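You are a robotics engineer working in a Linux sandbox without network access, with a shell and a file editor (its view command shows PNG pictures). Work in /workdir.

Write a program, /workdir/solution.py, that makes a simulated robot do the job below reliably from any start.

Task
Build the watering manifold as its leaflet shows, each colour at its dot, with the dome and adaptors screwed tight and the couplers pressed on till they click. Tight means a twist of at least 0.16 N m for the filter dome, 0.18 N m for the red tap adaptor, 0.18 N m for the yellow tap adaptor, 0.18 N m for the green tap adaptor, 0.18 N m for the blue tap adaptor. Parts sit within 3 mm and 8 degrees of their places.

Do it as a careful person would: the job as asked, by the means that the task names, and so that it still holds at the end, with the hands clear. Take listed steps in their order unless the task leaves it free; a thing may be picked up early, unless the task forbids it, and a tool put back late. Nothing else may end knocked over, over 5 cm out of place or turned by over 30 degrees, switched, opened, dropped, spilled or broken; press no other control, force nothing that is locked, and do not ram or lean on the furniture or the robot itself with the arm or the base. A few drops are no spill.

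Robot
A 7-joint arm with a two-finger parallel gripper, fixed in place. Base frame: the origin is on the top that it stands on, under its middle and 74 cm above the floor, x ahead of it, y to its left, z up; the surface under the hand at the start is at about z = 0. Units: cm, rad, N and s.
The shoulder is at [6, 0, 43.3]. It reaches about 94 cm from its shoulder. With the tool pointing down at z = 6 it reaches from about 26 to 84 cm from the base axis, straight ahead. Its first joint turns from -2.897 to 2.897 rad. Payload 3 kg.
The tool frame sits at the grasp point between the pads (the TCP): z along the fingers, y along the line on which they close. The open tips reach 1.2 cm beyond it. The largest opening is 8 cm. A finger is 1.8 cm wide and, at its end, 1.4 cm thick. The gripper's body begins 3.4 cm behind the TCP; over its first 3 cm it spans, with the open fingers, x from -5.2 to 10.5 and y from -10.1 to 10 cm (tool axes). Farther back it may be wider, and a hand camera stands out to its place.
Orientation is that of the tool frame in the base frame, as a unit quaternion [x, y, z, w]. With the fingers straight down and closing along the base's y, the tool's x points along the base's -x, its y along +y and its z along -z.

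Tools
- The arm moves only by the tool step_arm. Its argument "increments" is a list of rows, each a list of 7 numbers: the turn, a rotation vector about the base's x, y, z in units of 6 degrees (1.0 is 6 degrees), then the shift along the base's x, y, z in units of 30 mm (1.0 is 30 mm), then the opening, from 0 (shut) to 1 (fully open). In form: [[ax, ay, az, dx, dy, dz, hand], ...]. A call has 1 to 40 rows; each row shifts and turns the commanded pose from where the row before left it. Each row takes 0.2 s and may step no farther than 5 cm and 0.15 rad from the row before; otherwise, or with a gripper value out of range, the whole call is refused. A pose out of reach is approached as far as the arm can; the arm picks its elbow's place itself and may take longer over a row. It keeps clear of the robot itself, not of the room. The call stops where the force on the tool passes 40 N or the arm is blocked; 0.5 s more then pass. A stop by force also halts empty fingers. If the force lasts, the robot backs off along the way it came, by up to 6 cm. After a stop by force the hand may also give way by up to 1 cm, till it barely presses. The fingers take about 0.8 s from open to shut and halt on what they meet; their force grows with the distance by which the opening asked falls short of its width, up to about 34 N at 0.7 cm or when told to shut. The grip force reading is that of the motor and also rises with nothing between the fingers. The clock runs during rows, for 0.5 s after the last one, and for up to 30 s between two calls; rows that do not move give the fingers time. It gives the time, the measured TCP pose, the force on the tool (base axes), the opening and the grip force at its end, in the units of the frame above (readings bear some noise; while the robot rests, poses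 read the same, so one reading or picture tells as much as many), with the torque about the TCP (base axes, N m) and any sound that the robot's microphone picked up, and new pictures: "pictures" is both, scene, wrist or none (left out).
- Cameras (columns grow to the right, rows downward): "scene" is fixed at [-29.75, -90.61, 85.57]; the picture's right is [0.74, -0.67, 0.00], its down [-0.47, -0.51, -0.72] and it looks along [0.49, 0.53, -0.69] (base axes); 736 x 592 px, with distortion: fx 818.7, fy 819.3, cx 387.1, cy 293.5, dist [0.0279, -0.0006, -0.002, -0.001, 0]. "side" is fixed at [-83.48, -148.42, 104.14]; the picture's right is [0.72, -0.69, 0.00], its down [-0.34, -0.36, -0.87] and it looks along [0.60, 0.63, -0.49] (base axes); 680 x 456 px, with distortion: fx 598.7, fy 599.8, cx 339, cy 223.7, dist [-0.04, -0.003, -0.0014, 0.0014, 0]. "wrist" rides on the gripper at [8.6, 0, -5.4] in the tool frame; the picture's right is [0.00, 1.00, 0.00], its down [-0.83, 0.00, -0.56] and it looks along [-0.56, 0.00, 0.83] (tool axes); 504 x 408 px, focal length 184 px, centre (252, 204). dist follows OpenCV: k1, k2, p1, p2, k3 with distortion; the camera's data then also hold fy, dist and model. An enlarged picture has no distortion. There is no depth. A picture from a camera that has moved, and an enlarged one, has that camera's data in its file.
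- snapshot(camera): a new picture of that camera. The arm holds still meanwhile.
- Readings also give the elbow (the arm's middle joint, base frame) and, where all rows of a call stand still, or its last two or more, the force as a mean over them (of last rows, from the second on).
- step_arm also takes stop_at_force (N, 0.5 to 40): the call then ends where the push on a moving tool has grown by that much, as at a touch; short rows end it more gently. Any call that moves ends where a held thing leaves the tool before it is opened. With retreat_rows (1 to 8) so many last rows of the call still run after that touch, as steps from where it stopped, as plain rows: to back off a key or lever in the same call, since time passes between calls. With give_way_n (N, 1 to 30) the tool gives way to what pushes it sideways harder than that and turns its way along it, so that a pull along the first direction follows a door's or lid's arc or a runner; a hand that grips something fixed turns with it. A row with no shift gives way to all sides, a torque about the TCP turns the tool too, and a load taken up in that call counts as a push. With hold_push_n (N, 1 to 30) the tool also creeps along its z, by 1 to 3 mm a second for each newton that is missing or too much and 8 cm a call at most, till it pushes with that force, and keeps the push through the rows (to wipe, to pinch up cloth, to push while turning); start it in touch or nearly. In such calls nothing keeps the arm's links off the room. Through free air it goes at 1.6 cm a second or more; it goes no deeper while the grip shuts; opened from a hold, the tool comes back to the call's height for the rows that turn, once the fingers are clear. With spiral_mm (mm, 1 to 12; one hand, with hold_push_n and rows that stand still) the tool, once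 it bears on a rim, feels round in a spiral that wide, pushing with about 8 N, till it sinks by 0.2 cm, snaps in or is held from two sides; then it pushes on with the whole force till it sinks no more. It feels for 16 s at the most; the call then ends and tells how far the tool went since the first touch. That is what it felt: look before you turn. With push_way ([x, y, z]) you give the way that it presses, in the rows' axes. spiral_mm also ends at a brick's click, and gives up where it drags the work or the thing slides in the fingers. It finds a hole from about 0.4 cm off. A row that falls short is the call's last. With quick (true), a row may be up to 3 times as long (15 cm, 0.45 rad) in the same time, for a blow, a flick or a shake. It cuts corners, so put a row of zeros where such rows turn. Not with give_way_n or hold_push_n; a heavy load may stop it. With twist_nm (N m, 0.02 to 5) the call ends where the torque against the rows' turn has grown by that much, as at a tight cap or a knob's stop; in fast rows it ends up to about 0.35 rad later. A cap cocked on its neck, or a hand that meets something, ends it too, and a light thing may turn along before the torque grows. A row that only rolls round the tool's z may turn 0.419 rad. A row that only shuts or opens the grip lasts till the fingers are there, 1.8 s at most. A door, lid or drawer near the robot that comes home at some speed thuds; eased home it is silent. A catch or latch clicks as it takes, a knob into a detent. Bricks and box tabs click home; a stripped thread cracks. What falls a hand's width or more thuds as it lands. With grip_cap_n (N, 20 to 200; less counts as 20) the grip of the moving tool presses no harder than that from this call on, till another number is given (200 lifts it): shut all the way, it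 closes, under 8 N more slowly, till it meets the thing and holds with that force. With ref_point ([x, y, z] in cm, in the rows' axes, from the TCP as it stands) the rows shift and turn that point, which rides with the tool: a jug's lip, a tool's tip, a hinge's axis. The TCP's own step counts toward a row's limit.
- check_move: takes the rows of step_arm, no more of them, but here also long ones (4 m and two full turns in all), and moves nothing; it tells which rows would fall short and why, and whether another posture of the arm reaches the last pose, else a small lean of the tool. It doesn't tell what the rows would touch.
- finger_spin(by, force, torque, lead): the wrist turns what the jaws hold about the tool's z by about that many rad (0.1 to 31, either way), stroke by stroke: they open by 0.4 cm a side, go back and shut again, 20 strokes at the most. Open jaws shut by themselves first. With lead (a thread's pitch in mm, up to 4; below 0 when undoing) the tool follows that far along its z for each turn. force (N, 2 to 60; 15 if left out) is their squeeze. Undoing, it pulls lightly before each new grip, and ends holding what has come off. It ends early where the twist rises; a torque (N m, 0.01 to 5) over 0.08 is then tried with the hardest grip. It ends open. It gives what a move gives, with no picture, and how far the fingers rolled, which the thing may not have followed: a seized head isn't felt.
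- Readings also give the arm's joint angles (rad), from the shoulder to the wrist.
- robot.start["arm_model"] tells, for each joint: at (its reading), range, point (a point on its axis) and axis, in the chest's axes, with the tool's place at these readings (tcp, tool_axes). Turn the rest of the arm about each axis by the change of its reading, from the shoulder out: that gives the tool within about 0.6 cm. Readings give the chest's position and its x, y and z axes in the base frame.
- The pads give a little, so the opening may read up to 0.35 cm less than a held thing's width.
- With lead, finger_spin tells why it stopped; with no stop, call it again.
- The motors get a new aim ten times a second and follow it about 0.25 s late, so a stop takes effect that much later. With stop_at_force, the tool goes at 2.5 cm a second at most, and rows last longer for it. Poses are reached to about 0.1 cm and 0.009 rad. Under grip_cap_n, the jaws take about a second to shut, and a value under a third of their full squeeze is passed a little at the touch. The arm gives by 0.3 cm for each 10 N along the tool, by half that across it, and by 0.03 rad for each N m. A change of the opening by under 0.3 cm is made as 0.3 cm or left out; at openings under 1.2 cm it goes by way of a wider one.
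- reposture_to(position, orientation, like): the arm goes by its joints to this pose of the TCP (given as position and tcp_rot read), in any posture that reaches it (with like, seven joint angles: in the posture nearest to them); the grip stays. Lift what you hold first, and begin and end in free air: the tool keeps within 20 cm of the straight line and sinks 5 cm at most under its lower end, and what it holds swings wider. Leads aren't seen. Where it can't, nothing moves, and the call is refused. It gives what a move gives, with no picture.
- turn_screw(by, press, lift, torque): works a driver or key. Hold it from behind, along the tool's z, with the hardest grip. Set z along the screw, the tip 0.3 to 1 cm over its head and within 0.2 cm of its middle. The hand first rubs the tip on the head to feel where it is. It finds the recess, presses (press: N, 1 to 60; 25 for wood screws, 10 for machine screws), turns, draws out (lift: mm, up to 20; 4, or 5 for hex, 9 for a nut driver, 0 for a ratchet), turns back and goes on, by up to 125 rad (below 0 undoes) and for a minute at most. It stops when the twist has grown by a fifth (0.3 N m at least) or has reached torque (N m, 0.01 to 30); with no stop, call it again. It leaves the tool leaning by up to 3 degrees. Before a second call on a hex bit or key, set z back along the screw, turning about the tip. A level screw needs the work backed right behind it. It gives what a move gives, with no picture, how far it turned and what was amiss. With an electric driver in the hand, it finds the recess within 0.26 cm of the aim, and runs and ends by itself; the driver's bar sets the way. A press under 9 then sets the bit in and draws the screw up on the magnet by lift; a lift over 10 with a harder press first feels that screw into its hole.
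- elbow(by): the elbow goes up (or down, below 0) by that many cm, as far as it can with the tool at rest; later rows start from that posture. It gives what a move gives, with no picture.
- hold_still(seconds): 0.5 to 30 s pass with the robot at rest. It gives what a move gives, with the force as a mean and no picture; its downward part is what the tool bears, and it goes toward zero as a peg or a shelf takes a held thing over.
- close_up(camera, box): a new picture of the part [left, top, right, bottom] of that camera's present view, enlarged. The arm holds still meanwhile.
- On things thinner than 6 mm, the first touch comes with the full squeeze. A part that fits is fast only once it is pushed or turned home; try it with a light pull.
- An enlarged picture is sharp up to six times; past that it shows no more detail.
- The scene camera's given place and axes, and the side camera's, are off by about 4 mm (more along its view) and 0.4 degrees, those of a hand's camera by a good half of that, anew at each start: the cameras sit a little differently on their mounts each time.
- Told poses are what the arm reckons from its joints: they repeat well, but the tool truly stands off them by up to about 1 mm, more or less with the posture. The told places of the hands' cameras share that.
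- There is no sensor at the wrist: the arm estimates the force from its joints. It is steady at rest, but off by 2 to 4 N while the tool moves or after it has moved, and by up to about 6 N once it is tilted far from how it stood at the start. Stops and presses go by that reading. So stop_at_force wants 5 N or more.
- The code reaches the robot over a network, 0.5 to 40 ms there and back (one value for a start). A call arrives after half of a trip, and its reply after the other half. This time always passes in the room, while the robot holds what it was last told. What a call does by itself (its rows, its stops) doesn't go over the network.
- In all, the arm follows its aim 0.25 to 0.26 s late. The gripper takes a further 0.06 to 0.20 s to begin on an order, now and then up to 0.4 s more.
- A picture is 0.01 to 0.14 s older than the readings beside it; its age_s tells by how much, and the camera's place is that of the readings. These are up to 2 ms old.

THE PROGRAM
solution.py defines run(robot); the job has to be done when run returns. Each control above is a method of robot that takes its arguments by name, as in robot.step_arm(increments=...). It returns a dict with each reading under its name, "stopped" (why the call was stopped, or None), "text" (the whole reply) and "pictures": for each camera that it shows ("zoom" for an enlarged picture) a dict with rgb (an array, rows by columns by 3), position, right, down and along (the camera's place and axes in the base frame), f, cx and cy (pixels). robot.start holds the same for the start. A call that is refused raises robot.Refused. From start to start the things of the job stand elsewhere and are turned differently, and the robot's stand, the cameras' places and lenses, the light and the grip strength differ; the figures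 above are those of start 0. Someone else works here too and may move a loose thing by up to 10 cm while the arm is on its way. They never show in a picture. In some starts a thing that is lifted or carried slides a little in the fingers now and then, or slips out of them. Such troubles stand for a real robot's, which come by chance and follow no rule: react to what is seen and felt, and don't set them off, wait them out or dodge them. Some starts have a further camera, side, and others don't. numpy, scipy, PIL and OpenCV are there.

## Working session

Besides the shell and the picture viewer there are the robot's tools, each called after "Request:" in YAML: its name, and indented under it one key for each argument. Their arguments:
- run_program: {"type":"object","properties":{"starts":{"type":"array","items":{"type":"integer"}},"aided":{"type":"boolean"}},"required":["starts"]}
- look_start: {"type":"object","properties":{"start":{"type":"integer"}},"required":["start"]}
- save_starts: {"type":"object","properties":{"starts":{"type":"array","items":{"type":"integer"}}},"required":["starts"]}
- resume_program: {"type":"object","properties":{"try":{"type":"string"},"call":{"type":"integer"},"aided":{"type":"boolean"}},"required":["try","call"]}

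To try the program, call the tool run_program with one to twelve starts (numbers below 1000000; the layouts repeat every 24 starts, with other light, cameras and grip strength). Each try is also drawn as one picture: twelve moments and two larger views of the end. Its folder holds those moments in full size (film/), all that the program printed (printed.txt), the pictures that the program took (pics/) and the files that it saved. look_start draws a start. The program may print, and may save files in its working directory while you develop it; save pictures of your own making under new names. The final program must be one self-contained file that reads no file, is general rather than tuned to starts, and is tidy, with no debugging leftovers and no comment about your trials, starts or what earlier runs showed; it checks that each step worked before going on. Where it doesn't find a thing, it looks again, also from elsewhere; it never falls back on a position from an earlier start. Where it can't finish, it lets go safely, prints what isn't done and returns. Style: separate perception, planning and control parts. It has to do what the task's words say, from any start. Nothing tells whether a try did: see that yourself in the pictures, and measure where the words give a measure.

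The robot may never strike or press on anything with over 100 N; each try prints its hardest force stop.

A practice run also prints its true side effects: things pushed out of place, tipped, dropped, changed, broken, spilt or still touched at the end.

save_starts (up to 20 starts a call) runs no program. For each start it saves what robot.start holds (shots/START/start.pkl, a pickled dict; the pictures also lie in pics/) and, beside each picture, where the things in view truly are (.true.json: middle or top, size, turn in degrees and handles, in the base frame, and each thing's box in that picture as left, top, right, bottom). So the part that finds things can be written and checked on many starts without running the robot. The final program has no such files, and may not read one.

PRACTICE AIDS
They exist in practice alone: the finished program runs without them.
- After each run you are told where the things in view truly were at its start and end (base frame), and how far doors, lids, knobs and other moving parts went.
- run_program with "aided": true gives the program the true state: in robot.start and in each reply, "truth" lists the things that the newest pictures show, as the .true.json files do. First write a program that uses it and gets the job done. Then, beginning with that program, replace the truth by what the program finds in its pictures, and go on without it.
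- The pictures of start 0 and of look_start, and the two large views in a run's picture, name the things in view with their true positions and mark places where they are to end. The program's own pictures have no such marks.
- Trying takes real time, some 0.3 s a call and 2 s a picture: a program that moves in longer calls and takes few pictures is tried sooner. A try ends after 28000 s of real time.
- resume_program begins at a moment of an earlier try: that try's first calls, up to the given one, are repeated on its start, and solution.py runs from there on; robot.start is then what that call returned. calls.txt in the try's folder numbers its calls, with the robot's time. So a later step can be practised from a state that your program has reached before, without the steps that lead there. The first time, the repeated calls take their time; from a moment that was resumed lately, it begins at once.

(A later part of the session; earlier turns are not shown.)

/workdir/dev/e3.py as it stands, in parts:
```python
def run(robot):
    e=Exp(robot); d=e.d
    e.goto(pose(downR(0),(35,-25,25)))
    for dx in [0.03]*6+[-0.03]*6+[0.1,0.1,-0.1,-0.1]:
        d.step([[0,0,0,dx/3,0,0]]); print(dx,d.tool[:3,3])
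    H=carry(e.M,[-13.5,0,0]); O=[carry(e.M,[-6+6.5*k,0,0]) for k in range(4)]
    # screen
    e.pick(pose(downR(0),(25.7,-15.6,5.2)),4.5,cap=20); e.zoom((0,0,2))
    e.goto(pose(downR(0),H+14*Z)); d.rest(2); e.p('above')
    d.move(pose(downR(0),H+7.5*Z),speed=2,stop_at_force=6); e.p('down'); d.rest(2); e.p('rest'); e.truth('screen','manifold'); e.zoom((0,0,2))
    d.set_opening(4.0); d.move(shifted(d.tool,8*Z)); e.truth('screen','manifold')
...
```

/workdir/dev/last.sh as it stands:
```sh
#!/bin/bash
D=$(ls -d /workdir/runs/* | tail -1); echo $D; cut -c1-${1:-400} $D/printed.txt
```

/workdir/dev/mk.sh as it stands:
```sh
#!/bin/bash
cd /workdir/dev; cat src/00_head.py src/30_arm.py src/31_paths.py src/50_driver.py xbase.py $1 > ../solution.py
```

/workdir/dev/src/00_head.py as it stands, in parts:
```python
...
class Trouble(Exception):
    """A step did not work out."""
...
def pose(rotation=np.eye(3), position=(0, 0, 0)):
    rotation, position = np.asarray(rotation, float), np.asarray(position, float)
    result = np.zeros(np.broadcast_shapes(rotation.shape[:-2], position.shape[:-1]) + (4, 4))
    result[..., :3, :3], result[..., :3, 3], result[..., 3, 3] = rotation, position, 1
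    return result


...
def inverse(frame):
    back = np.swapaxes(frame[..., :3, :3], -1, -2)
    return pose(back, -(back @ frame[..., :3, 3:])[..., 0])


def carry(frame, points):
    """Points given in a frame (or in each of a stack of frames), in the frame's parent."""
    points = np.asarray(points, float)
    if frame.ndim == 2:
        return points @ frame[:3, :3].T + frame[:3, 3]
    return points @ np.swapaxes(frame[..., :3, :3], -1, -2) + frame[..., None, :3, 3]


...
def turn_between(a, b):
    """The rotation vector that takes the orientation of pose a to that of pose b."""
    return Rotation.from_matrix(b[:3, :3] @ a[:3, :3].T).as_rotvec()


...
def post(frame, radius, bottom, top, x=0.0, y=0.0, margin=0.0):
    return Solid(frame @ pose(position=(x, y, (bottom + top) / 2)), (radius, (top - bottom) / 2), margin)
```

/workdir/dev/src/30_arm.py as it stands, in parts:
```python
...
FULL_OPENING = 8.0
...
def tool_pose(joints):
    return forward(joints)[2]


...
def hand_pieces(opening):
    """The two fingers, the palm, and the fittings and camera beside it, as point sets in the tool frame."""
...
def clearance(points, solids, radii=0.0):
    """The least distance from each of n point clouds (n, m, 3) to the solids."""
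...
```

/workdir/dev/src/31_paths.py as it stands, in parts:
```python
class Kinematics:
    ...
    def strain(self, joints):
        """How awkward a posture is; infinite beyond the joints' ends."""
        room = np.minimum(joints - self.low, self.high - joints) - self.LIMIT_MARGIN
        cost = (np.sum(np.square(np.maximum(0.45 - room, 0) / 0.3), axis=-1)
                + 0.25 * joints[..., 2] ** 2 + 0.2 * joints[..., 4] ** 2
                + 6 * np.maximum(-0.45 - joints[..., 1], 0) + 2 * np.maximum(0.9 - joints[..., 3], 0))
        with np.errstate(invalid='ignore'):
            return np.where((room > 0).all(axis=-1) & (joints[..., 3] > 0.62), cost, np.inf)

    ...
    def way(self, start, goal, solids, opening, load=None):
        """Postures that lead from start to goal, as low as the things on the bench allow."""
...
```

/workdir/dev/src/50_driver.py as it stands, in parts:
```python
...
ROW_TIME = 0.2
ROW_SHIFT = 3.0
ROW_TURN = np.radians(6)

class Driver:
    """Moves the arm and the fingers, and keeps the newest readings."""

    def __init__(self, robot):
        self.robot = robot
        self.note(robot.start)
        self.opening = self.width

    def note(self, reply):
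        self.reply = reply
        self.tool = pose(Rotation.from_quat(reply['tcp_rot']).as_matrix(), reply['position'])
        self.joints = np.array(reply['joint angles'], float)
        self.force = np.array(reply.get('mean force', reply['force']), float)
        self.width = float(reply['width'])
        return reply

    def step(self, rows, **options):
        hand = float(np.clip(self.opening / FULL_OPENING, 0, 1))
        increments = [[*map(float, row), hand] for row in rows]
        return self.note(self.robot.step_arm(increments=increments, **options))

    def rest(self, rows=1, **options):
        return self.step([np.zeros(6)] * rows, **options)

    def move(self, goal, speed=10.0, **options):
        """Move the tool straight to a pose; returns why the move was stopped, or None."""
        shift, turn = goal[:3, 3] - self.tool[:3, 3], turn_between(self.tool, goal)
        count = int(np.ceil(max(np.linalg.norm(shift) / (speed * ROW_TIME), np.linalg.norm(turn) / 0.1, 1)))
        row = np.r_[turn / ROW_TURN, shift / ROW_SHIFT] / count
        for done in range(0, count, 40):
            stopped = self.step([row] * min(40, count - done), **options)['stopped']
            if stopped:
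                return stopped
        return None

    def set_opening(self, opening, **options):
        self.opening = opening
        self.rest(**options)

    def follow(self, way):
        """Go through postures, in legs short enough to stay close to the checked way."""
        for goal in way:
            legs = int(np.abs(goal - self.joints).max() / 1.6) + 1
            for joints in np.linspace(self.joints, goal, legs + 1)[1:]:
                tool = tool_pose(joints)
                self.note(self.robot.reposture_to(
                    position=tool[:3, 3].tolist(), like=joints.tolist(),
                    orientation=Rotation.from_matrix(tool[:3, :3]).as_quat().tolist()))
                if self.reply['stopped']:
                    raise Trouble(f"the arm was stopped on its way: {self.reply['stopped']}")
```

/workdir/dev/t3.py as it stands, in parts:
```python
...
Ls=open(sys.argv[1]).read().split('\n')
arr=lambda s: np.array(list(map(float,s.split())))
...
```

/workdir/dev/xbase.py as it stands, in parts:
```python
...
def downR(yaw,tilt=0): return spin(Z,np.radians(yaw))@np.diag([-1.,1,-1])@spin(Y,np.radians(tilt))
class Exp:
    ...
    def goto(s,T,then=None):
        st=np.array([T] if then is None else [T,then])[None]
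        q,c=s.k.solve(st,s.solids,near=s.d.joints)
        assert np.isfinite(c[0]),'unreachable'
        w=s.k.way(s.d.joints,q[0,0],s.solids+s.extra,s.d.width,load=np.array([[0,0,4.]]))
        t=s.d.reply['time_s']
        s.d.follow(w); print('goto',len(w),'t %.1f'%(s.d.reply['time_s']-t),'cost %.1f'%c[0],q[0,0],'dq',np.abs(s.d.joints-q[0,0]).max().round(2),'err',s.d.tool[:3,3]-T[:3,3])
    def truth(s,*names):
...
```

```bash
/workdir/dev/last.sh 150 | head -32
```

```text
/workdir/runs/008_start0
[-0.27  0.33 -0.64  2.73 -2.19 -0.24  1.31]
repeat
  REF  [-0.39  0.16 -0.32  2.62 -1.1   0.18  0.66] it found no way there; nothing moved
  REF  [-0.39  0.16 -0.32  2.62 -1.1   0.18  0.66] it found no way there; nothing moved
  REF  [-0.39  0.16 -0.32  2.62 -1.1   0.18  0.66] it found no way there; nothing moved
small legs
  ok   [-0.29  0.29 -0.58  2.71 -1.97 -0.16  1.18] dq [ 0.    0.01  0.01 -0.03 -0.11 -0.01  0.12] t 1.0 None
  ok   [-0.32  0.26 -0.52  2.69 -1.75 -0.08  1.05] dq [-0.03 -0.01  0.03  0.01  0.03  0.01 -0.03] t 1.2 None
  ok   [-0.34  0.23 -0.45  2.66 -1.53  0.01  0.92] dq [ 0.04  0.   -0.04 -0.   -0.02 -0.01  0.02] t 1.0 None
  ok   [-0.36  0.2  -0.39  2.64 -1.32  0.09  0.79] dq [ 0.06  0.   -0.06  0.    0.02 -0.01 -0.01] t 1.0 None
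  ok   [-0.39  0.16 -0.32  2.62 -1.1   0.18  0.66] dq [ 0.06  0.   -0.06  0.    0.01 -0.01 -0.01] t 1.0 None
  ok   [-0.41  0.13 -0.26  2.59 -0.88  0.26  0.52] dq [ 0.07  0.   -0.07  0.    0.01 -0.01 -0.01] t 1.0 None
  ok   [-0.43  0.1  -0.19  2.57 -0.66  0.35  0.39] dq [ 0.08  0.   -0.08  0.    0.01 -0.01 -0.01] t 1.0 None
  ok   [-0.45  0.07 -0.13  2.55 -0.44  0.43  0.26] dq [ 0.09  0.   -0.09 -0.    0.    0.   -0.  ] t 1.1 None
  ok   [-0.48  0.03 -0.06  2.52 -0.22  0.52  0.13] dq [ 0.12 -0.   -0.12  0.    0.   -0.   -0.  ] t 1.0 None
  ok   [-0.5  0.   0.   2.5  0.   0.6  0. ] dq [ 0.16  0.   -0.16 -0.   -0.    0.01  0.  ] t 1.0 None
back
empty
  ok   [-0.39  0.16 -0.32  2.62 -1.1   0.18  0.66] dq [ 0.02  0.   -0.02  0.    0.01 -0.01 -0.01] t 2.1 None
  ok   [-0.27  0.33 -0.64  2.73 -2.19 -0.24  1.31] dq [ 0.    0.    0.01 -0.01 -0.02 -0.    0.03] t 2.2 None
  ok   [-0.5  0.   0.   2.5  0.   0.6  0. ] dq [ 0.11  0.   -0.11  0.   -0.   -0.01  0.  ] t 3.7 None
  ok   [-0.27  0.33 -0.64  2.73 -2.19 -0.24  1.31] dq [-0.01 -0.    0.02 -0.   -0.03  0.    0.03] t 3.7 None
  ok   [-0.15 -0.09 -0.66  2.76 -1.81  0.2   0.99] dq [-0.03  0.    0.03 -0.   -0.01 -0.01  0.01] t 1.4 None
  ok   [-0.27  0.33 -0.64  2.73 -2.19 -0.24  1.31] dq [-0.01 -0.    0.01 -0.   -0.02  0.    0.02] t 1.4 None
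  ok   [-0.04 -0.5  -0.67  2.79 -1.44  0.65  0.66] dq [-0.02  0.01  0.02  0.    0.01 -0.01 -0.  ] t 2.1 None
  ok   [-0.27  0.33 -0.64  2.73 -2.19 -0.24  1.31] dq [-0.01 -0.    0.01 -0.   -0.03  0.    0.04] t 2.0 None
  ok   [-0.5  0.   0.   2.3  0.   0.8  0. ] dq [ 0.15 -0.   -0.15  0.   -0.01 -0.    0.01] t 3.8 None
  ok   [-0.54 -0.23 -0.73  1.92  1.63  1.43 -0.25] dq [ 0.02 -0.   -0.01 -0.   -0.01 -0.    0.  ] t 3.1 None
  ok   [-1.15  0.17  0.24  2.52 -0.6   1.59  1.7 ] dq [ 0.06 -0.   -0.06  0.    0.   -0.01 -0.01] t 3.7 None
  ok   [-0.59 -0.16 -0.17  2.79 -1.42  0.85 -2.96] dq [-0.01  0.    0.01  0.    0.   -0.   -0.  ] t 7.0 None
  ok   [-0.76  0.3  -0.43  1.95 -0.5  -0.   -2.93] dq [-0.05 -0.01  0.05 -0.01 -0.03  0.01  0.02] t 2.1 None
```

```bash
cd /workdir/dev; cat >> t3.py <<'EOF'
print()
q=arr(Ls[0].strip('[]'))
for l in Ls:
    if not l.startswith(('  ok','  REF')): continue
    v=[arr(s) for s in re.findall(r'\[(.*?)\]',l)]; g=v[0]
    Q=np.linspace(q,g,80); T=tool_pose(Q); S=[post(T[0],1.25,-0.8,5.2)]
    P=hand_pieces(2.5)
    if np.abs(g-q).max()>0.4: print(l[:6],[round(float(clearance(carry(T,p),S).min()),1) for p in P[:5]], 'finger late %.1f'%clearance(carry(T[8:],np.vstack(P[:2])),S).min(), inverse(T[0])[:3,:3]@(T[4,:3,3]-T[0,:3,3]))
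    if l.startswith('  ok'): q=g+v[1]
EOF
python3 t3.py ../runs/007_start0/printed.txt | tail -35 | sort | cut -c1-100
```

```text
  REF  [-0.1, 0.0, 2.6, 6.0, 4.1] finger late 1.2 [-1.6  -0.02 -0.75]
  REF  [-0.2, 0.0, 0.6, 6.0, 0.5] finger late 2.6 [ 3.24 -0.3   1.61]
  REF  [-0.5, 0.0, 2.5, 4.0, 4.1] finger late 2.6 [-2.46 -1.21 -0.11]
  REF  [-0.5, 0.0, 2.5, 4.1, 4.1] finger late 0.2 [-1.24 -0.6  -0.04]
  REF  [-0.7, 0.0, 2.5, 4.5, 4.1] finger late 3.1 [-2.71 -1.86 -0.14]
  REF  [-0.7, 0.0, 2.6, 6.0, 4.1] finger late 3.0 [-2.82 -1.83 -0.55]
  REF  [-0.7, 0.0, 2.6, 6.0, 4.1] finger late 3.7 [-2.82 -2.14 -1.38]
  REF  [-0.8, 0.0, 2.6, 6.0, 4.1] finger late -0.7 [-0.73 -0.55 -0.31]
  REF  [-0.8, 0.0, 2.6, 6.0, 4.1] finger late 0.6 [-1.43 -1.08 -0.64]
  REF  [-0.9, 0.0, 2.6, 6.0, 4.1] finger late -0.3 [-1.07 -0.59 -0.78]
  REF  [-0.9, 0.0, 2.6, 6.0, 4.1] finger late 3.0 [ 0.79 -2.64 -2.41]
  REF  [-1.1, 0.0, 0.7, 6.0, 3.4] finger late 0.8 [ 1.42 -2.36  0.31]
  REF  [0.0, -0.0, 2.6, 5.1, 4.1] finger late 1.3 [-1.71  0.19 -0.23]
  REF  [0.0, -0.1, 0.5, -1.0, 4.0] finger late -0.1 [-0.53  0.13  0.43]
  ok   [-0.1, 0.0, 1.3, 6.0, 0.5] finger late 4.6 [ 3.67 -0.52  0.89]
  ok   [-0.5, 0.0, 2.5, 4.1, 4.1] finger late -0.5 [-0.6  -0.29 -0.01]
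  ok   [-0.5, 0.0, 2.6, 6.0, 4.1] finger late -0.5 [-0.12 -0.25 -0.62]
  ok   [-0.7, 0.0, 2.6, 6.0, 4.1] finger late 1.7 [-1.89 -1.27 -0.67]
  ok   [-1.0, 0.0, 1.3, 6.0, 1.6] finger late 0.8 [ 0.82 -2.07  0.5 ]
  ok   [-1.0, 0.0, 2.5, 6.0, 4.1] finger late 0.1 [ 0.13 -1.97 -0.33]
  ok   [-1.0, 0.0, 2.6, 6.0, 4.1] finger late -0.5 [-0.16 -1.39 -0.88]
  ok   [-1.2, 0.0, -1.1, 6.0, 3.3] finger late -0.3 [ 0.23 -2.13  0.27]
  ok   [0.0, -0.1, 2.6, 6.0, 4.1] finger late 2.3 [-1.19  0.19 -2.11]
  ok   [0.0, -0.2, 2.6, 6.0, 4.1] finger late 3.7 [-3.27  0.76 -1.43]
  ok   [0.0, -0.4, -0.1, 6.0, -0.9] finger late 1.8 [1.94 0.81 1.38]
  ok   [0.0, -0.7, 2.0, 6.0, 2.8] finger late -0.7 [0.44 0.28 0.08]
  ok   [0.0, -1.0, 1.8, 5.7, 4.1] finger late 0.5 [-1.49  1.36  0.1 ]
  ok   [0.0, -1.1, -0.8, 0.9, 0.4] finger late 0.5 [0.95 2.31 0.48]
  ok   [0.0, -1.1, -1.1, 5.1, 3.1] finger late 0.0 [-1.34  2.33  2.21]
  ok   [0.0, -1.1, 0.7, 6.0, 3.7] finger late -0.0 [ 0.57  2.06 -0.18]
  ok   [0.0, -1.1, 2.6, 5.9, 4.1] finger late -0.5 [-0.71  1.17 -0.07]
  ok   [0.0, -1.1, 2.6, 6.0, 4.1] finger late -0.6 [-0.64  0.97 -0.37]
  ok   [0.0, -1.2, -1.1, 6.0, 2.5] finger late -1.2 [-0.21  1.13  0.94]
  ok   tilt  37  54 max  54 slerp  13 sv 0.153 0.153 0.172 hand 6.0 arm 5.5 [ -0.81 -31.82  19.1 ] q
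```

```bash
cd /workdir/dev; python3 - <<'EOF'
s=open('src/50_driver.py').read()
i=s.index('class Driver')
s=s[:i]+'''class Driver:
    """Moves the arm and the fingers, and keeps the newest readings."""

    def __init__(self, robot):
        self.robot = robot
        self.note(robot.start)
        self.opening = self.width

    def note(self, reply, aim=None):
        """Take in a reply; `aim` is the commanded pose, from which the next rows count."""
        self.reply = reply
        self.tool = pose(Rotation.from_quat(reply['tcp_rot']).as_matrix(), reply['position'])
        self.joints = np.array(reply['joint angles'], float)
        self.force = np.array(reply.get('mean force', reply['force']), float)
        self.width = float(reply['width'])
        self.aim = aim if aim is not None and not reply['stopped'] and self.is_at(aim, 0.25) else self.tool
        return reply

    def is_at(self, goal, tolerance):
        return (np.linalg.norm(goal[:3, 3] - self.tool[:3, 3]) < tolerance
                and np.linalg.norm(turn_between(self.tool, goal)) < tolerance / 12)

    def step(self, rows, aim=None, **options):
        hand = float(np.clip(self.opening / FULL_OPENING, 0, 1))
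        increments = [[*map(float, row), hand] for row in rows]
        return self.note(self.robot.step_arm(increments=increments, **options), aim)

    def rest(self, rows=1, **options):
        return self.step([np.zeros(6)] * rows, self.aim, **options)

    def move(self, goal, speed=10.0, **options):
        """Move the tool straight to a pose; returns why the move was stopped, or None."""
        shift, turn = goal[:3, 3] - self.aim[:3, 3], turn_between(self.aim, goal)
        count = int(np.ceil(max(np.linalg.norm(shift) / (speed * ROW_TIME), np.linalg.norm(turn) / 0.1, 1)))
        count = min(count, 40)
        return self.step([np.r_[turn / ROW_TURN, shift / ROW_SHIFT] / count] * count, goal, **options)['stopped']

    def set_opening(self, opening, **options):
        self.opening = opening
        self.rest(**options)

    def follow(self, way, longest_leg=1.6):
        """Go through postures, in legs short enough to stay close to the checked way."""
        for goal in way:
            legs = int(np.abs(goal - self.joints).max() / longest_leg) + 1
            for joints in np.linspace(self.joints, goal, legs + 1)[1:]:
                self.go_by_joints(joints)

    def go_by_joints(self, joints):
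        tool = tool_pose(joints)
        try:
            self.note(self.robot.reposture_to(
                position=tool[:3, 3].tolist(), like=joints.tolist(),
                orientation=Rotation.from_matrix(tool[:3, :3]).as_quat().tolist()), tool)
        except self.robot.Refused:
            leg = np.abs(joints - self.joints).max()
            if leg > 0.2:
                return self.follow([joints], 0.6 * leg)
            self.move(tool)
        if self.reply['stopped']:
            raise Trouble(f"the arm was stopped on its way: {self.reply['stopped']}")


'''
open('src/50_driver.py','w').write(s)
s=open('src/31_paths.py').read()
s=s.replace("np.maximum(0.45 - room, 0) / 0.3","np.maximum(0.35 - room, 0) / 0.28").replace("0.2 * joints[..., 4] ** 2","0.3 * joints[..., 4] ** 2")
open('src/31_paths.py','w').write(s)
s=open('xbase.py').read()
s=s.replace("s.d.follow(w);","s.d.follow(w,0.5 if s.d.opening==0 else 1.6);")
open('xbase.py','w').write(s)
s=open('e3.py').read()
i=s.index("    e.goto(pose(downR(0),(35"); j=s.index("    H=carry")
open('e3.py','w').write(s[:i]+s[j:])
EOF
./mk.sh e3.py
```

```text
(no output)
```

Request:
run_program:
  starts: [0]
  aided: true

```text
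start 0: the program crashed; ended at 63 s after 49 calls; force stops 0; side effects: mf bowl is still touched; picture: runs/009_start0/film.png
truly, at the start (base frame, cm): watering manifold middle [39.4, -32.4, 3.8], turned -86.0 degrees; filter screen middle [25.7, -15.6, 3.0], turned 25.0 degrees; flow insert middle [26.9, -32.4, 1.3], turned 58.0 degrees; flow insert middle [21.5, -39.1, 1.3], turned 56.0 degrees; flow insert middle [24.3, -46.5, 1.3], turned 107.0 degrees; flow insert middle [42.0, -67.6, 1.3], turned -173.0 degrees; filter dome middle [47.3, -5.7, 2.4], turned -158.0 degrees; red tap adaptor middle [35.7, -3.8, 1.6], turned 82.0 degrees; red hose coupler middle [19.0, -59.6, 3.0], turned 155.0 degrees; yellow tap adaptor middle [10.1, -31.7, 1.6], turned -35.0 degrees; yellow hose coupler middle [27.5, -39.0, 1.5], turned 120.0 degrees; green tap adaptor middle [17.9, -5.1, 1.6], turned 34.0 degrees; green hose coupler middle [28.8, -74.2, 1.5], turned -102.0 degrees; blue tap adaptor middle [25.5, -23.2, 1.6], turned -151.0 degrees; blue hose coupler middle [16.7, -44.6, 1.5], turned 91.0 degrees; leaflet middle [57.9, -34.8, 13.3], turned -90.0 degrees
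truly, at the end (base frame, cm): watering manifold middle [39.4, -32.4, 3.8], turned -86.0 degrees; filter screen middle [38.5, -18.9, 9.0], turned 24.0 degrees; flow insert middle [39.4, -32.9, 8.0], turned 56.0 degrees; flow insert middle [21.5, -39.1, 1.3], turned 56.0 degrees; flow insert middle [24.3, -46.5, 1.3], turned 107.0 degrees; flow insert middle [42.0, -67.6, 1.3], turned -173.0 degrees; filter dome middle [47.3, -5.7, 11.5], turned -18.0 degrees; red tap adaptor middle [35.7, -3.8, 1.6], turned 82.0 degrees; red hose coupler middle [19.0, -59.6, 3.0], turned 155.0 degrees; yellow tap adaptor middle [10.1, -31.7, 1.6], turned -35.0 degrees; yellow hose coupler middle [27.5, -39.0, 1.5], turned 120.0 degrees; green tap adaptor middle [17.9, -5.1, 1.6], turned 34.0 degrees; green hose coupler middle [28.8, -74.2, 1.5], turned -102.0 degrees; blue tap adaptor middle [25.5, -23.2, 1.6], turned -151.0 degrees; blue hose coupler middle [16.7, -44.6, 1.5], turned 91.0 degrees; leaflet middle [57.9, -34.8, 13.3], turned -90.0 degrees
entre': [24.3, -46.5, 1.3], 'yaw': 107.0, 'tilt': 0, 'foot_top_z': [0.0, 2.5]}
   TRUTH {'name': 'flow insert', 'centre': [42.0, -67.6, 1.3], 'yaw': -173.0, 'tilt': 0, 'foot_top_z': [0.0, 2.5]}
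   TRUTH {'name': 'flow insert', 'centre': [39.4, -32.9, 8.0], 'yaw': 56.0, 'tilt': 2, 'foot_top_z': [6.7, 9.3]}
   TRUTH {'name': 'flow insert', 'centre': [21.5, -39.1, 1.3], 'yaw': 56.0, 'tilt': 0, 'foot_top_z': [0.0, 2.5]}
   TRUTH {'name': 'flow insert', 'centre': [24.3, -46.5, 1.3], 'yaw': 107.0, 'tilt': 0, 'foot_top_z': [0.0, 2.5]}
   TRUTH {'name': 'flow insert', 'centre': [42.0, -67.6, 1.3], 'yaw': -173.0, 'tilt': 0, 'foot_top_z': [0.0, 2.5]}
50 [-1.58] (array([[[-0.55,  0.74,  0.17,  2.47,  2.45,  0.84, -0.17]]]), array([1.81]))
-38 [-0.13] (array([[[-0.01,  0.69, -0.17,  2.44,  2.5 ,  0.72, -2.99]]]), array([1.92]))
goto 2 t 6.2 cost 2.4 [-0.07  0.48 -0.19  2.63  2.4   0.68 -2.99] dq 0.01 err [ 0.02 -0.02 -0.  ]
at grasp : time_s: 59.9; position: [46.36, -6.05, 2.62]; force: [-0.8, 0.9, 0.1]; wrist_torque: [-0.11, -0.07, 0.14]; width: 7.05; grasp_force: 0.1
shut : time_s: 61.5; position: [46.39, -6.07, 2.62]; force: [-0.5, 1.0, 0.0]; mean force: [-0.78, 0.9, 0.17]; wrist_torque: [-0.09, -0.06, 0.13]; width: 4.73; grasp_force: 34.1
lifted : time_s: 63.0; position: [46.34, -6.1, 11.7]; force: [0.4, 1.2, -2.0]; wrist_torque: [0.01, -0.07, -0.04]; width: 4.73; grasp_force: 33.7
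   TRUTH {'name': 'filter dome', 'centre': [47.3, -5.7, 11.5], 'yaw': -18.0, 'tilt': 90, 'foot_top_z': [9.0, 13.9]}
[ inf  inf  inf  inf  inf  inf  inf  inf  inf  inf  inf  inf  inf  inf  inf  inf  inf  inf 0.68 0.97  inf  inf  inf  inf]
Traceback (most recent call last):
  File "solution.py", line 471, in run
    e.goto(shifted(T,5*Z),T); d.move(shifted(T,-0.5*Z),speed=2,stop_at_force=5); e.p('set'); print(T[:3,3]); e.truth('dome')
    ~~~~~~^^^^^^^^^^^^^^^^^^
  File "solution.py", line 428, in goto
    s.d.follow(w,0.5 if s.d.opening==0 else 1.6); print('goto',len(w),'t %.1f'%(s.d.reply['time_s']-t),'cost %.1f'%c[0],q[0,0],'dq',np.abs(s.d.joints-q[0,0]).max().round(2),'err',s.d.tool[:3,3]-T[:3,3])
    ~~~~~~~~~~^^^^^^^^^^^^^^^^^^^^^^^^^^^^^^^^^^
  File "solution.py", line 390, in follow
    for goal in way:
                ^^^
TypeError: 'NoneType' object is not iterable
```

```bash
/workdir/dev/last.sh 330
```

```text
/workdir/runs/009_start0
goto 2 t 7.6 cost 2.4 [-0.6   0.37 -0.28  2.67 -2.42 -0.15  1.57] dq 0.16 err [-0.06  0.   -0.01]
at grasp : time_s: 10.7; position: [25.73, -15.63, 5.14]; force: [-1.5, 0.5, 0.3]; wrist_torque: [-0.12, -0.17, 0.14]; width: 4.5; grasp_force: 0.1
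shut : time_s: 12.2; position: [25.72, -15.61, 5.24]; force: [-1.3, 0.9, 0.4]; mean force: [-1.22, 0.75, 0.9]; wrist_torque: [-0.18, -0.24, 0.03]; width: 2.51; grasp_force: 20.1
lifted : time_s: 13.7; position: [25.73, -15.58, 14.35]; force: [-0.8, 0.5, 0.0]; wrist_torque: [-0.02, -0.04, -0.1]; width: 2.51; grasp_force: 20.7
goto 2 t 8.7 cost 0.7 [-0.91  0.27  0.26  2.74 -0.49  0.15 -0.17] dq 0.03 err [-0.05 -0.04  0.  ]
above : time_s: 23.3; position: [38.46, -18.91, 14.01]; force: [-1.4, 0.6, 0.0]; mean force: [-1.36, 0.6, -0.05]; wrist_torque: [-0.09, -0.15, 0.09]; width: 2.51; grasp_force: 20.3
down : time_s: 25.6; position: [38.47, -18.92, 11.24]; force: [-1.1, 0.8, 1.5]; wrist_torque: [-0.03, 0.04, 0.19]; width: 2.51; grasp_force: 20.3; stopped in row 9: the force on the tool changed by as much as was asked; the commanded pose now lies on the row's line, as far along as the tool got
rest : time_s: 26.5; position: [38.47, -18.91, 11.24]; force: [-0.9, 1.0, 0.9]; mean force: [-0.85, 0.93, 0.94]; wrist_torque: [-0.07, 0.03, 0.19]; width: 2.51; grasp_force: 20.9
   TRUTH {'name': 'watering manifold', 'centre': [39.4, -32.4, 3.8], 'yaw': -86.0, 'tilt': 0, 'foot_top_z': [0.0, 7.5]}
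   TRUTH {'name': 'filter screen', 'centre': [38.4, -18.9, 9.0], 'yaw': 24.0, 'tilt': 0, 'foot_top_z': [6.0, 12.0]}
   TRUTH {'name': 'watering manifold', 'centre': [39.4, -32.4, 3.8], 'yaw': -86.0, 'tilt': 0, 'foot_top_z': [0.0, 7.5]}
   TRUTH {'name': 'filter screen', 'centre': [38.4, -18.9, 9.0], 'yaw': 24.0, 'tilt': 0, 'foot_top_z': [6.0, 12.0]}
goto 3 t 6.3 cost 0.2 [-1.06  0.43  0.01  2.69 -0.22  0.03 -0.83] dq 0.0 err [-0.02  0.01 -0.02]
at grasp : time_s: 38.3; position: [26.91, -32.38, 2.62]; force: [-1.0, 0.3, 0.6]; wrist_torque: [-0.01, -0.04, 0.11]; width: 3.5; grasp_force: 0.0
shut : time_s: 39.6; position: [26.91, -32.38, 2.62]; force: [-0.8, 0.3, 0.7]; mean force: [-0.85, 0.22, 0.76]; wrist_torque: [-0.02, -0.03, 0.1]; width: 2.03; grasp_force: 33.8
lifted : time_s: 41.1; position: [26.92, -32.35, 11.57]; force: [-1.6, 1.4, -1.6]; wrist_torque: [-0.1, -0.13, -0.12]; width: 2.03; grasp_force: 34.1
goto 1 t 1.9 cost 0.1 [-0.84  0.45  0.05  2.46 -0.09  0.23 -0.71] dq 0.0 err [-0.04 -0.05  0.02]
above : time_s: 44.7; position: [39.47, -32.84, 12.01]; force: [-1.3, 0.6, -0.9]; mean force: [-1.35, 0.87, -0.85]; wrist_torque: [-0.19, -0.09, 0.0]; width: 2.03; grasp_force: 34.4
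down : time_s: 47.0; position: [39.51, -32.91, 9.34]; force: [0.1, -1.0, -1.6]; wrist_torque: [-0.11, -0.13, 0.07]; width: 2.03; grasp_force: 34.4; stopped in row 9: the force on the tool changed by as much as was asked; the commanded pose now lies on the row's line, as far along as the tool got
rest : time_s: 48.0; position: [39.51, -32.91, 9.34]; force: [0.4, -1.3, -2.1]; mean force: [0.36, -1.2, -2.06]; wrist_torque: [-0.09, -0.11, 0.06]; width: 2.03; grasp_force: 33.9
   TRUTH {'name': 'flow insert', 'centre': [39.4, -32.9, 8.0], 'yaw': 56.0, 'tilt': 2, 'foot_top_z': [6.7, 9.3]}
   TRUTH {'name': 'flow insert', 'centre': [21.5, -39.1, 1.3], 'yaw': 56.0, 'tilt': 0, 'foot_top_z': [0.0, 2.5]}
   TRUTH {'name': 'flow insert', 'centre': [24.3, -46.5, 1.3], 'yaw': 107.0, 'tilt': 0, 'foot_top_z': [0.0, 2.5]}
   TRUTH {'name': 'flow insert', 'centre': [42.0, -67.6, 1.3], 'yaw': -173.0, 'tilt': 0, 'foot_top_z': [0.0, 2.5]}
   TRUTH {'name': 'flow insert', 'centre': [39.4, -32.9, 8.0], 'yaw': 56.0, 'tilt': 2, 'foot_top_z': [6.7, 9.3]}
   TRUTH {'name': 'flow insert', 'centre': [21.5, -39.1, 1.3], 'yaw': 56.0, 'tilt': 0, 'foot_top_z': [0.0, 2.5]}
   TRUTH {'name': 'flow insert', 'centre': [24.3, -46.5, 1.3], 'yaw': 107.0, 'tilt': 0, 'foot_top_z': [0.0, 2.5]}
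   TRUTH {'name': 'flow insert', 'centre': [42.0, -67.6, 1.3], 'yaw': -173.0, 'tilt': 0, 'foot_top_z': [0.0, 2.5]}
50 [-1.58] (array([[[-0.55,  0.74,  0.17,  2.47,  2.45,  0.84, -0.17]]]), array([1.81]))
-38 [-0.13] (array([[[-0.01,  0.69, -0.17,  2.44,  2.5 ,  0.72, -2.99]]]), array([1.92]))
goto 2 t 6.2 cost 2.4 [-0.07  0.48 -0.19  2.63  2.4   0.68 -2.99] dq 0.01 err [ 0.02 -0.02 -0.  ]
at grasp : time_s: 59.9; position: [46.36, -6.05, 2.62]; force: [-0.8, 0.9, 0.1]; wrist_torque: [-0.11, -0.07, 0.14]; width: 7.05; grasp_force: 0.1
shut : time_s: 61.5; position: [46.39, -6.07, 2.62]; force: [-0.5, 1.0, 0.0]; mean force: [-0.78, 0.9, 0.17]; wrist_torque: [-0.09, -0.06, 0.13]; width: 4.73; grasp_force: 34.1
lifted : time_s: 63.0; position: [46.34, -6.1, 11.7]; force: [0.4, 1.2, -2.0]; wrist_torque: [0.01, -0.07, -0.04]; width: 4.73; grasp_force: 33.7
   TRUTH {'name': 'filter dome', 'centre': [47.3, -5.7, 11.5], 'yaw': -18.0, 'tilt': 90, 'foot_top_z': [9.0, 13.9]}
[ inf  inf  inf  inf  inf  inf  inf  inf  inf  inf  inf  inf  inf  inf  inf  inf  inf  inf 0.68 0.97  inf  inf  inf  inf]
Traceback (most recent call last):
  File "solution.py", line 471, in run
    e.goto(shifted(T,5*Z),T); d.move(shifted(T,-0.5*Z),speed=2,stop_at_force=5); e.p('set'); print(T[:3,3]); e.truth('dome')
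    ~~~~~~^^^^^^^^^^^^^^^^^^
  File "solution.py", line 428, in goto
    s.d.follow(w,0.5 if s.d.opening==0 else 1.6); print('goto',len(w),'t %.1f'%(s.d.reply['time_s']-t),'cost %.1f'%c[0],q[0,0],'dq',np.abs(s.d.joints-q[0,0]).max().round(2),'err',s.d.tool[:3,3]-T[:3,3])
    ~~~~~~~~~~^^^^^^^^^^^^^^^^^^^^^^^^^^^^^^^^^^
  File "solution.py", line 390, in follow
    for goal in way:
                ^^^
TypeError: 'NoneType' object is not iterable
```

```bash
cd /workdir; ls; ls dev dev/src; cat dev/src/00_head.py dev/src/30_arm.py
```

```text
dev
pics
runs
shots
solution.py
start0
dev:
base.py
cal0.pkl
cal0.py
dims.py
e1.py
e2.py
e3.py
e4.py
last.sh
m1.png
m2.png
m3.png
mk.sh
montage.py
pic.py
src
t2.py
t3.py
t_kin.py
xbase.py

dev/src:
00_head.py
30_arm.py
31_paths.py
50_driver.py
"""Build the watering manifold: screen, dome, inserts, adaptors and couplers, in the leaflet's order.

Lengths are in cm, angles in rad unless named degrees; poses are 4 x 4 matrices in the base frame.
The file runs from geometry and the kit's shapes through perception, planning and control to the job.
"""
from dataclasses import dataclass, field
from functools import cached_property
from itertools import product

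import cv2
import numpy as np
from scipy.optimize import least_squares
from scipy.spatial.transform import Rotation


class Trouble(Exception):
    """A step did not work out."""


# ======================================================================================
# Geometry
# ======================================================================================

X, Y, Z = np.eye(3)


def unit(v):
    v = np.asarray(v, float)
    return v / np.maximum(np.linalg.norm(v, axis=-1, keepdims=True), 1e-12)


def spin(axis, angle):
    """Rotation matrices about a unit axis, for one angle or an array of them."""
    angle = np.asarray(angle, float)[..., None, None]
    cross = np.cross(np.eye(3), axis)
    return np.eye(3) + np.sin(angle) * cross + (1 - np.cos(angle)) * (cross @ cross)


def pose(rotation=np.eye(3), position=(0, 0, 0)):
    rotation, position = np.asarray(rotation, float), np.asarray(position, float)
    result = np.zeros(np.broadcast_shapes(rotation.shape[:-2], position.shape[:-1]) + (4, 4))
    result[..., :3, :3], result[..., :3, 3], result[..., 3, 3] = rotation, position, 1
    return result


def flat_pose(x, y, yaw):
    return pose(spin(Z, yaw), (x, y, 0))


def axis_pose(position, axis):
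    """A pose whose z is the given axis."""
    z = unit(axis)
    y = unit(np.cross(Z, z)) if abs(z[2]) < 0.9 else unit(np.cross(z, X))
    return pose(np.column_stack([np.cross(y, z), y, z]), position)


def inverse(frame):
    back = np.swapaxes(frame[..., :3, :3], -1, -2)
    return pose(back, -(back @ frame[..., :3, 3:])[..., 0])


def carry(frame, points):
    """Points given in a frame (or in each of a stack of frames), in the frame's parent."""
    points = np.asarray(points, float)
    if frame.ndim == 2:
        return points @ frame[:3, :3].T + frame[:3, 3]
    return points @ np.swapaxes(frame[..., :3, :3], -1, -2) + frame[..., None, :3, 3]


def shifted(frame, offset):
    return pose(frame[..., :3, :3], frame[..., :3, 3] + offset)


def yaw_of(frame):
    return np.arctan2(frame[1, 0], frame[0, 0])


def angle_between(a, b):
    return np.arccos(np.clip(np.sum(unit(a) * unit(b), axis=-1), -1, 1))


def turn_between(a, b):
    """The rotation vector that takes the orientation of pose a to that of pose b."""
    return Rotation.from_matrix(b[:3, :3] @ a[:3, :3].T).as_rotvec()


def wrapped(angle):
    return (angle + np.pi) % (2 * np.pi) - np.pi


@dataclass
class Solid:
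    """A box (three half sizes) or a cylinder along z (radius and half length) about its pose."""
    pose: np.ndarray
    half: tuple
    margin: float = 0.0

    def distance(self, points):
        local = np.abs((points - self.pose[:3, 3]) @ self.pose[:3, :3])
        if len(self.half) == 2:
            local = np.stack([np.hypot(local[..., 0], local[..., 1]), local[..., 2]], axis=-1)
        beyond = local - self.half
        outside = np.sqrt(np.square(np.maximum(beyond, 0)).sum(axis=-1))
        return outside + np.minimum(beyond.max(axis=-1), 0) - self.margin

    def corners(self):
        if len(self.half) == 3:
            return carry(self.pose, np.array(list(product((-1, 1), repeat=3))) * self.half)
        radius, half_length = self.half
        return carry(self.pose, np.vstack([ring(radius, z, 16) for z in (-half_length, half_length)]))


def ring(radius, z, count):
    angles = np.linspace(0, 2 * np.pi, count, endpoint=False)
    return np.column_stack([radius * np.cos(angles), radius * np.sin(angles), np.full(count, z)])


def box(frame, low, high, margin=0.0):
    low, high = np.array(low, float), np.array(high, float)
    return Solid(frame @ pose(position=(low + high) / 2), tuple((high - low) / 2), margin)


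def post(frame, radius, bottom, top, x=0.0, y=0.0, margin=0.0):
    return Solid(frame @ pose(position=(x, y, (bottom + top) / 2)), (radius, (top - bottom) / 2), margin)


# ======================================================================================
# Planning: the arm's kinematics and what it may touch
# ======================================================================================

SHOULDER = np.array([6.0, 0.0, 43.3])
UPPER_ARM = np.array([8.25, 0.0, 31.6])
FOREARM = np.array([-8.25, 0.0, 38.4])
WRIST_TO_TCP = np.array([-8.8, 0.0, 20.7])
JOINT_AXES = (Z, Y, Z, Y, Z, Y, Z)
FULL_OPENING = 8.0

# Spheres that cover the links: (link, joint they are measured from, offset, radius).
LINK_SPHERES = (
    [(2, 0, (0, 0, z), 6.5) for z in (12, 19, 26)]
    + [(2, 1, (0, y, 0), 6.5) for y in (-5, 5)]
    + [(4, 2, (0, 0, z), 6.2) for z in (-31, -25, -19)]
    + [(4, 2, (0, y, z), 4.2) for y in (-6, 6) for z in (-14, -8)]
    + [(5, 2, (0, y, 0), 5.2) for y in (-6, 0, 6)]
    + [(5, 2, (-8.8, 0, z), 4.8) for z in (-4, 0, 4, 7.5)]
    + [(5, 2, (-4.4, y, 0), 4.5) for y in (-2, 2)])
LINK_RADII = np.array([sphere[3] for sphere in LINK_SPHERES])
OUTER_LINKS = np.array([sphere[1] == 2 and sphere[2][2] > -15 for sphere in LINK_SPHERES])

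STAND = [box(pose(), (-19.8, -13.3, 6.8), (14.5, 22.2, 10.0)),
         post(pose(), 12.5, 0.0, 7.0),
         post(pose(), 4.0, 10.0, 150.0, x=-16.0, y=18.0)]
TRUNK = [box(pose(), (-10.0, -9.5, 10.0), (8.0, 9.5, 22.0)),
         post(pose(), 7.3, 10.0, 32.0, x=SHOULDER[0]),
         post(pose(), 11.5, 33.0, 50.0, x=SHOULDER[0])]


def forward(joints):
    """The links' rotations, the places of shoulder, elbow and wrist, and the tool's pose."""
    joints = np.asarray(joints, float)
    rotations = [spin(Z, joints[..., 0])]
    for i in range(1, 7):
        rotations.append(rotations[-1] @ spin(JOINT_AXES[i], joints[..., i]))
    elbow = SHOULDER + rotations[2] @ UPPER_ARM
    wrist = elbow + rotations[3] @ FOREARM
    return rotations, (SHOULDER, elbow, wrist), pose(rotations[6], wrist + rotations[5] @ WRIST_TO_TCP)


def tool_pose(joints):
    return forward(joints)[2]


def postures(tools, rolls):
    """Joint angles for n tool poses and m angles of the last joint: (n, 4 m, 7), nan where none."""
    last = np.broadcast_to(rolls, (len(tools), np.shape(rolls)[-1]))
    link6 = tools[:, None, :3, :3] @ spin(Z, -last)
    reach = tools[:, None, :3, 3] - link6 @ WRIST_TO_TCP - SHOULDER
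    upper, fore = np.linalg.norm(UPPER_ARM), np.linalg.norm(FOREARM)
    kink = np.arctan2(UPPER_ARM[0], UPPER_ARM[2]) - np.arctan2(FOREARM[0], FOREARM[2])
    in6 = np.einsum('nmij,nmi->nmj', link6, reach)
    found = []
    with np.errstate(invalid='ignore'):
        q4 = kink + np.arccos((np.sum(reach ** 2, axis=-1) - upper ** 2 - fore ** 2) / (2 * upper * fore))
        in4 = spin(Y, -q4) @ UPPER_ARM + FOREARM
        swing = np.arccos(in4[..., 2] / np.hypot(in6[..., 0], in6[..., 2]))
    for side in (1, -1):
        q6 = wrapped(side * swing - np.arctan2(in6[..., 0], in6[..., 2]))
        in5 = (spin(Y, q6) @ in6[..., None])[..., 0]
        q5 = wrapped(np.arctan2(0, in4[..., 0]) - np.arctan2(in5[..., 1], in5[..., 0]))
        link3 = link6 @ spin(Y, -q6) @ spin(Z, -q5) @ spin(Y, -q4)
        for lean in (1, -1):
            q1 = np.arctan2(lean * link3[..., 1, 2], lean * link3[..., 0, 2])
            q2 = lean * np.arccos(np.clip(link3[..., 2, 2], -1, 1))
            q3 = np.arctan2(lean * link3[..., 2, 1], -lean * link3[..., 2, 0])
            found.append(np.stack([q1, q2, q3, q4, q5, q6, last], axis=-1))
    return np.concatenate(found, axis=1)


def lattice(low, high, step):
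    """Points on the faces of a box."""
    axes = [np.linspace(a, b, max(2, int(np.ceil((b - a) / step)) + 1)) for a, b in zip(low, high)]
    points = np.array(list(product(*axes)))
    return points[(np.isclose(points, low) | np.isclose(points, high)).any(axis=1)]


def hand_pieces(opening):
    """The two fingers, the palm, and the fittings and camera beside it, as point sets in the tool frame."""
    tip = lattice((-0.95, 0, -0.55), (0.95, 1.45, 1.2), 0.9)
    shank = np.vstack([lattice((-1.0, y, z), (1.0, y + 0.8, z), 1.0) for y, z in ((1.2, -1.4), (1.8, -2.3), (1.8, -3.2))])
    finger = np.vstack([tip, shank]) + (0, opening / 2, 0)
    palm = np.vstack([lattice((-1.9, -10.1, -3.4), (1.9, 10.1, -3.4), 1.05)]
                     + [lattice((-x, -10.2, z), (x, 10.2, z), 1.9) for x, z in ((2.25, -5.5), (2.55, -8), (2.85, -11))])
    camera = carry(pose(spin(Y, -0.6), (9.3, 0, -6.65)), lattice((-1.3,) * 3, (1.3,) * 3, 1.3))
    return [finger, finger * (1, -1, 1), palm, camera,
            lattice((-5.2, -2.0, -8.3), (-2.9, 2.0, -4.5), 1.35),
            np.linspace((3.0, 0, -9.0), (8.0, 0, -6.8), 5),
            lattice((-3.5, -9.0, -15.0), (3.5, 10.4, -11.5), 3.3)]


def clearance(points, solids, radii=0.0):
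    """The least distance from each of n point clouds (n, m, 3) to the solids."""
    least = np.full(len(points), np.inf)
    middle = points.mean(axis=1)
    spread = np.max(np.linalg.norm(points - middle[:, None], axis=-1) + radii, axis=1)
    for solid in solids:
        near = solid.distance(middle) - spread < np.minimum(least, 6.0)
        if near.any():
            least[near] = np.minimum(least[near], (solid.distance(points[near]) - radii).min(axis=1))
    return np.minimum(least, 6.0)


def hand_clearance(tools, opening, solids):
    return clearance(carry(tools, np.vstack(hand_pieces(opening))), solids + STAND + TRUNK)


def link_centres(joints):
    rotations, anchors, _ = forward(joints)
    return np.stack([anchors[joint] + rotations[link] @ np.array(offset, float)
                     for link, joint, offset, _ in LINK_SPHERES], axis=-2)


def arm_clearance(joints, solids):
    centres = link_centres(joints)
    return np.minimum(clearance(centres, solids + STAND, LINK_RADII),
                      clearance(centres[:, OUTER_LINKS], TRUNK, LINK_RADII[OUTER_LINKS]))
```

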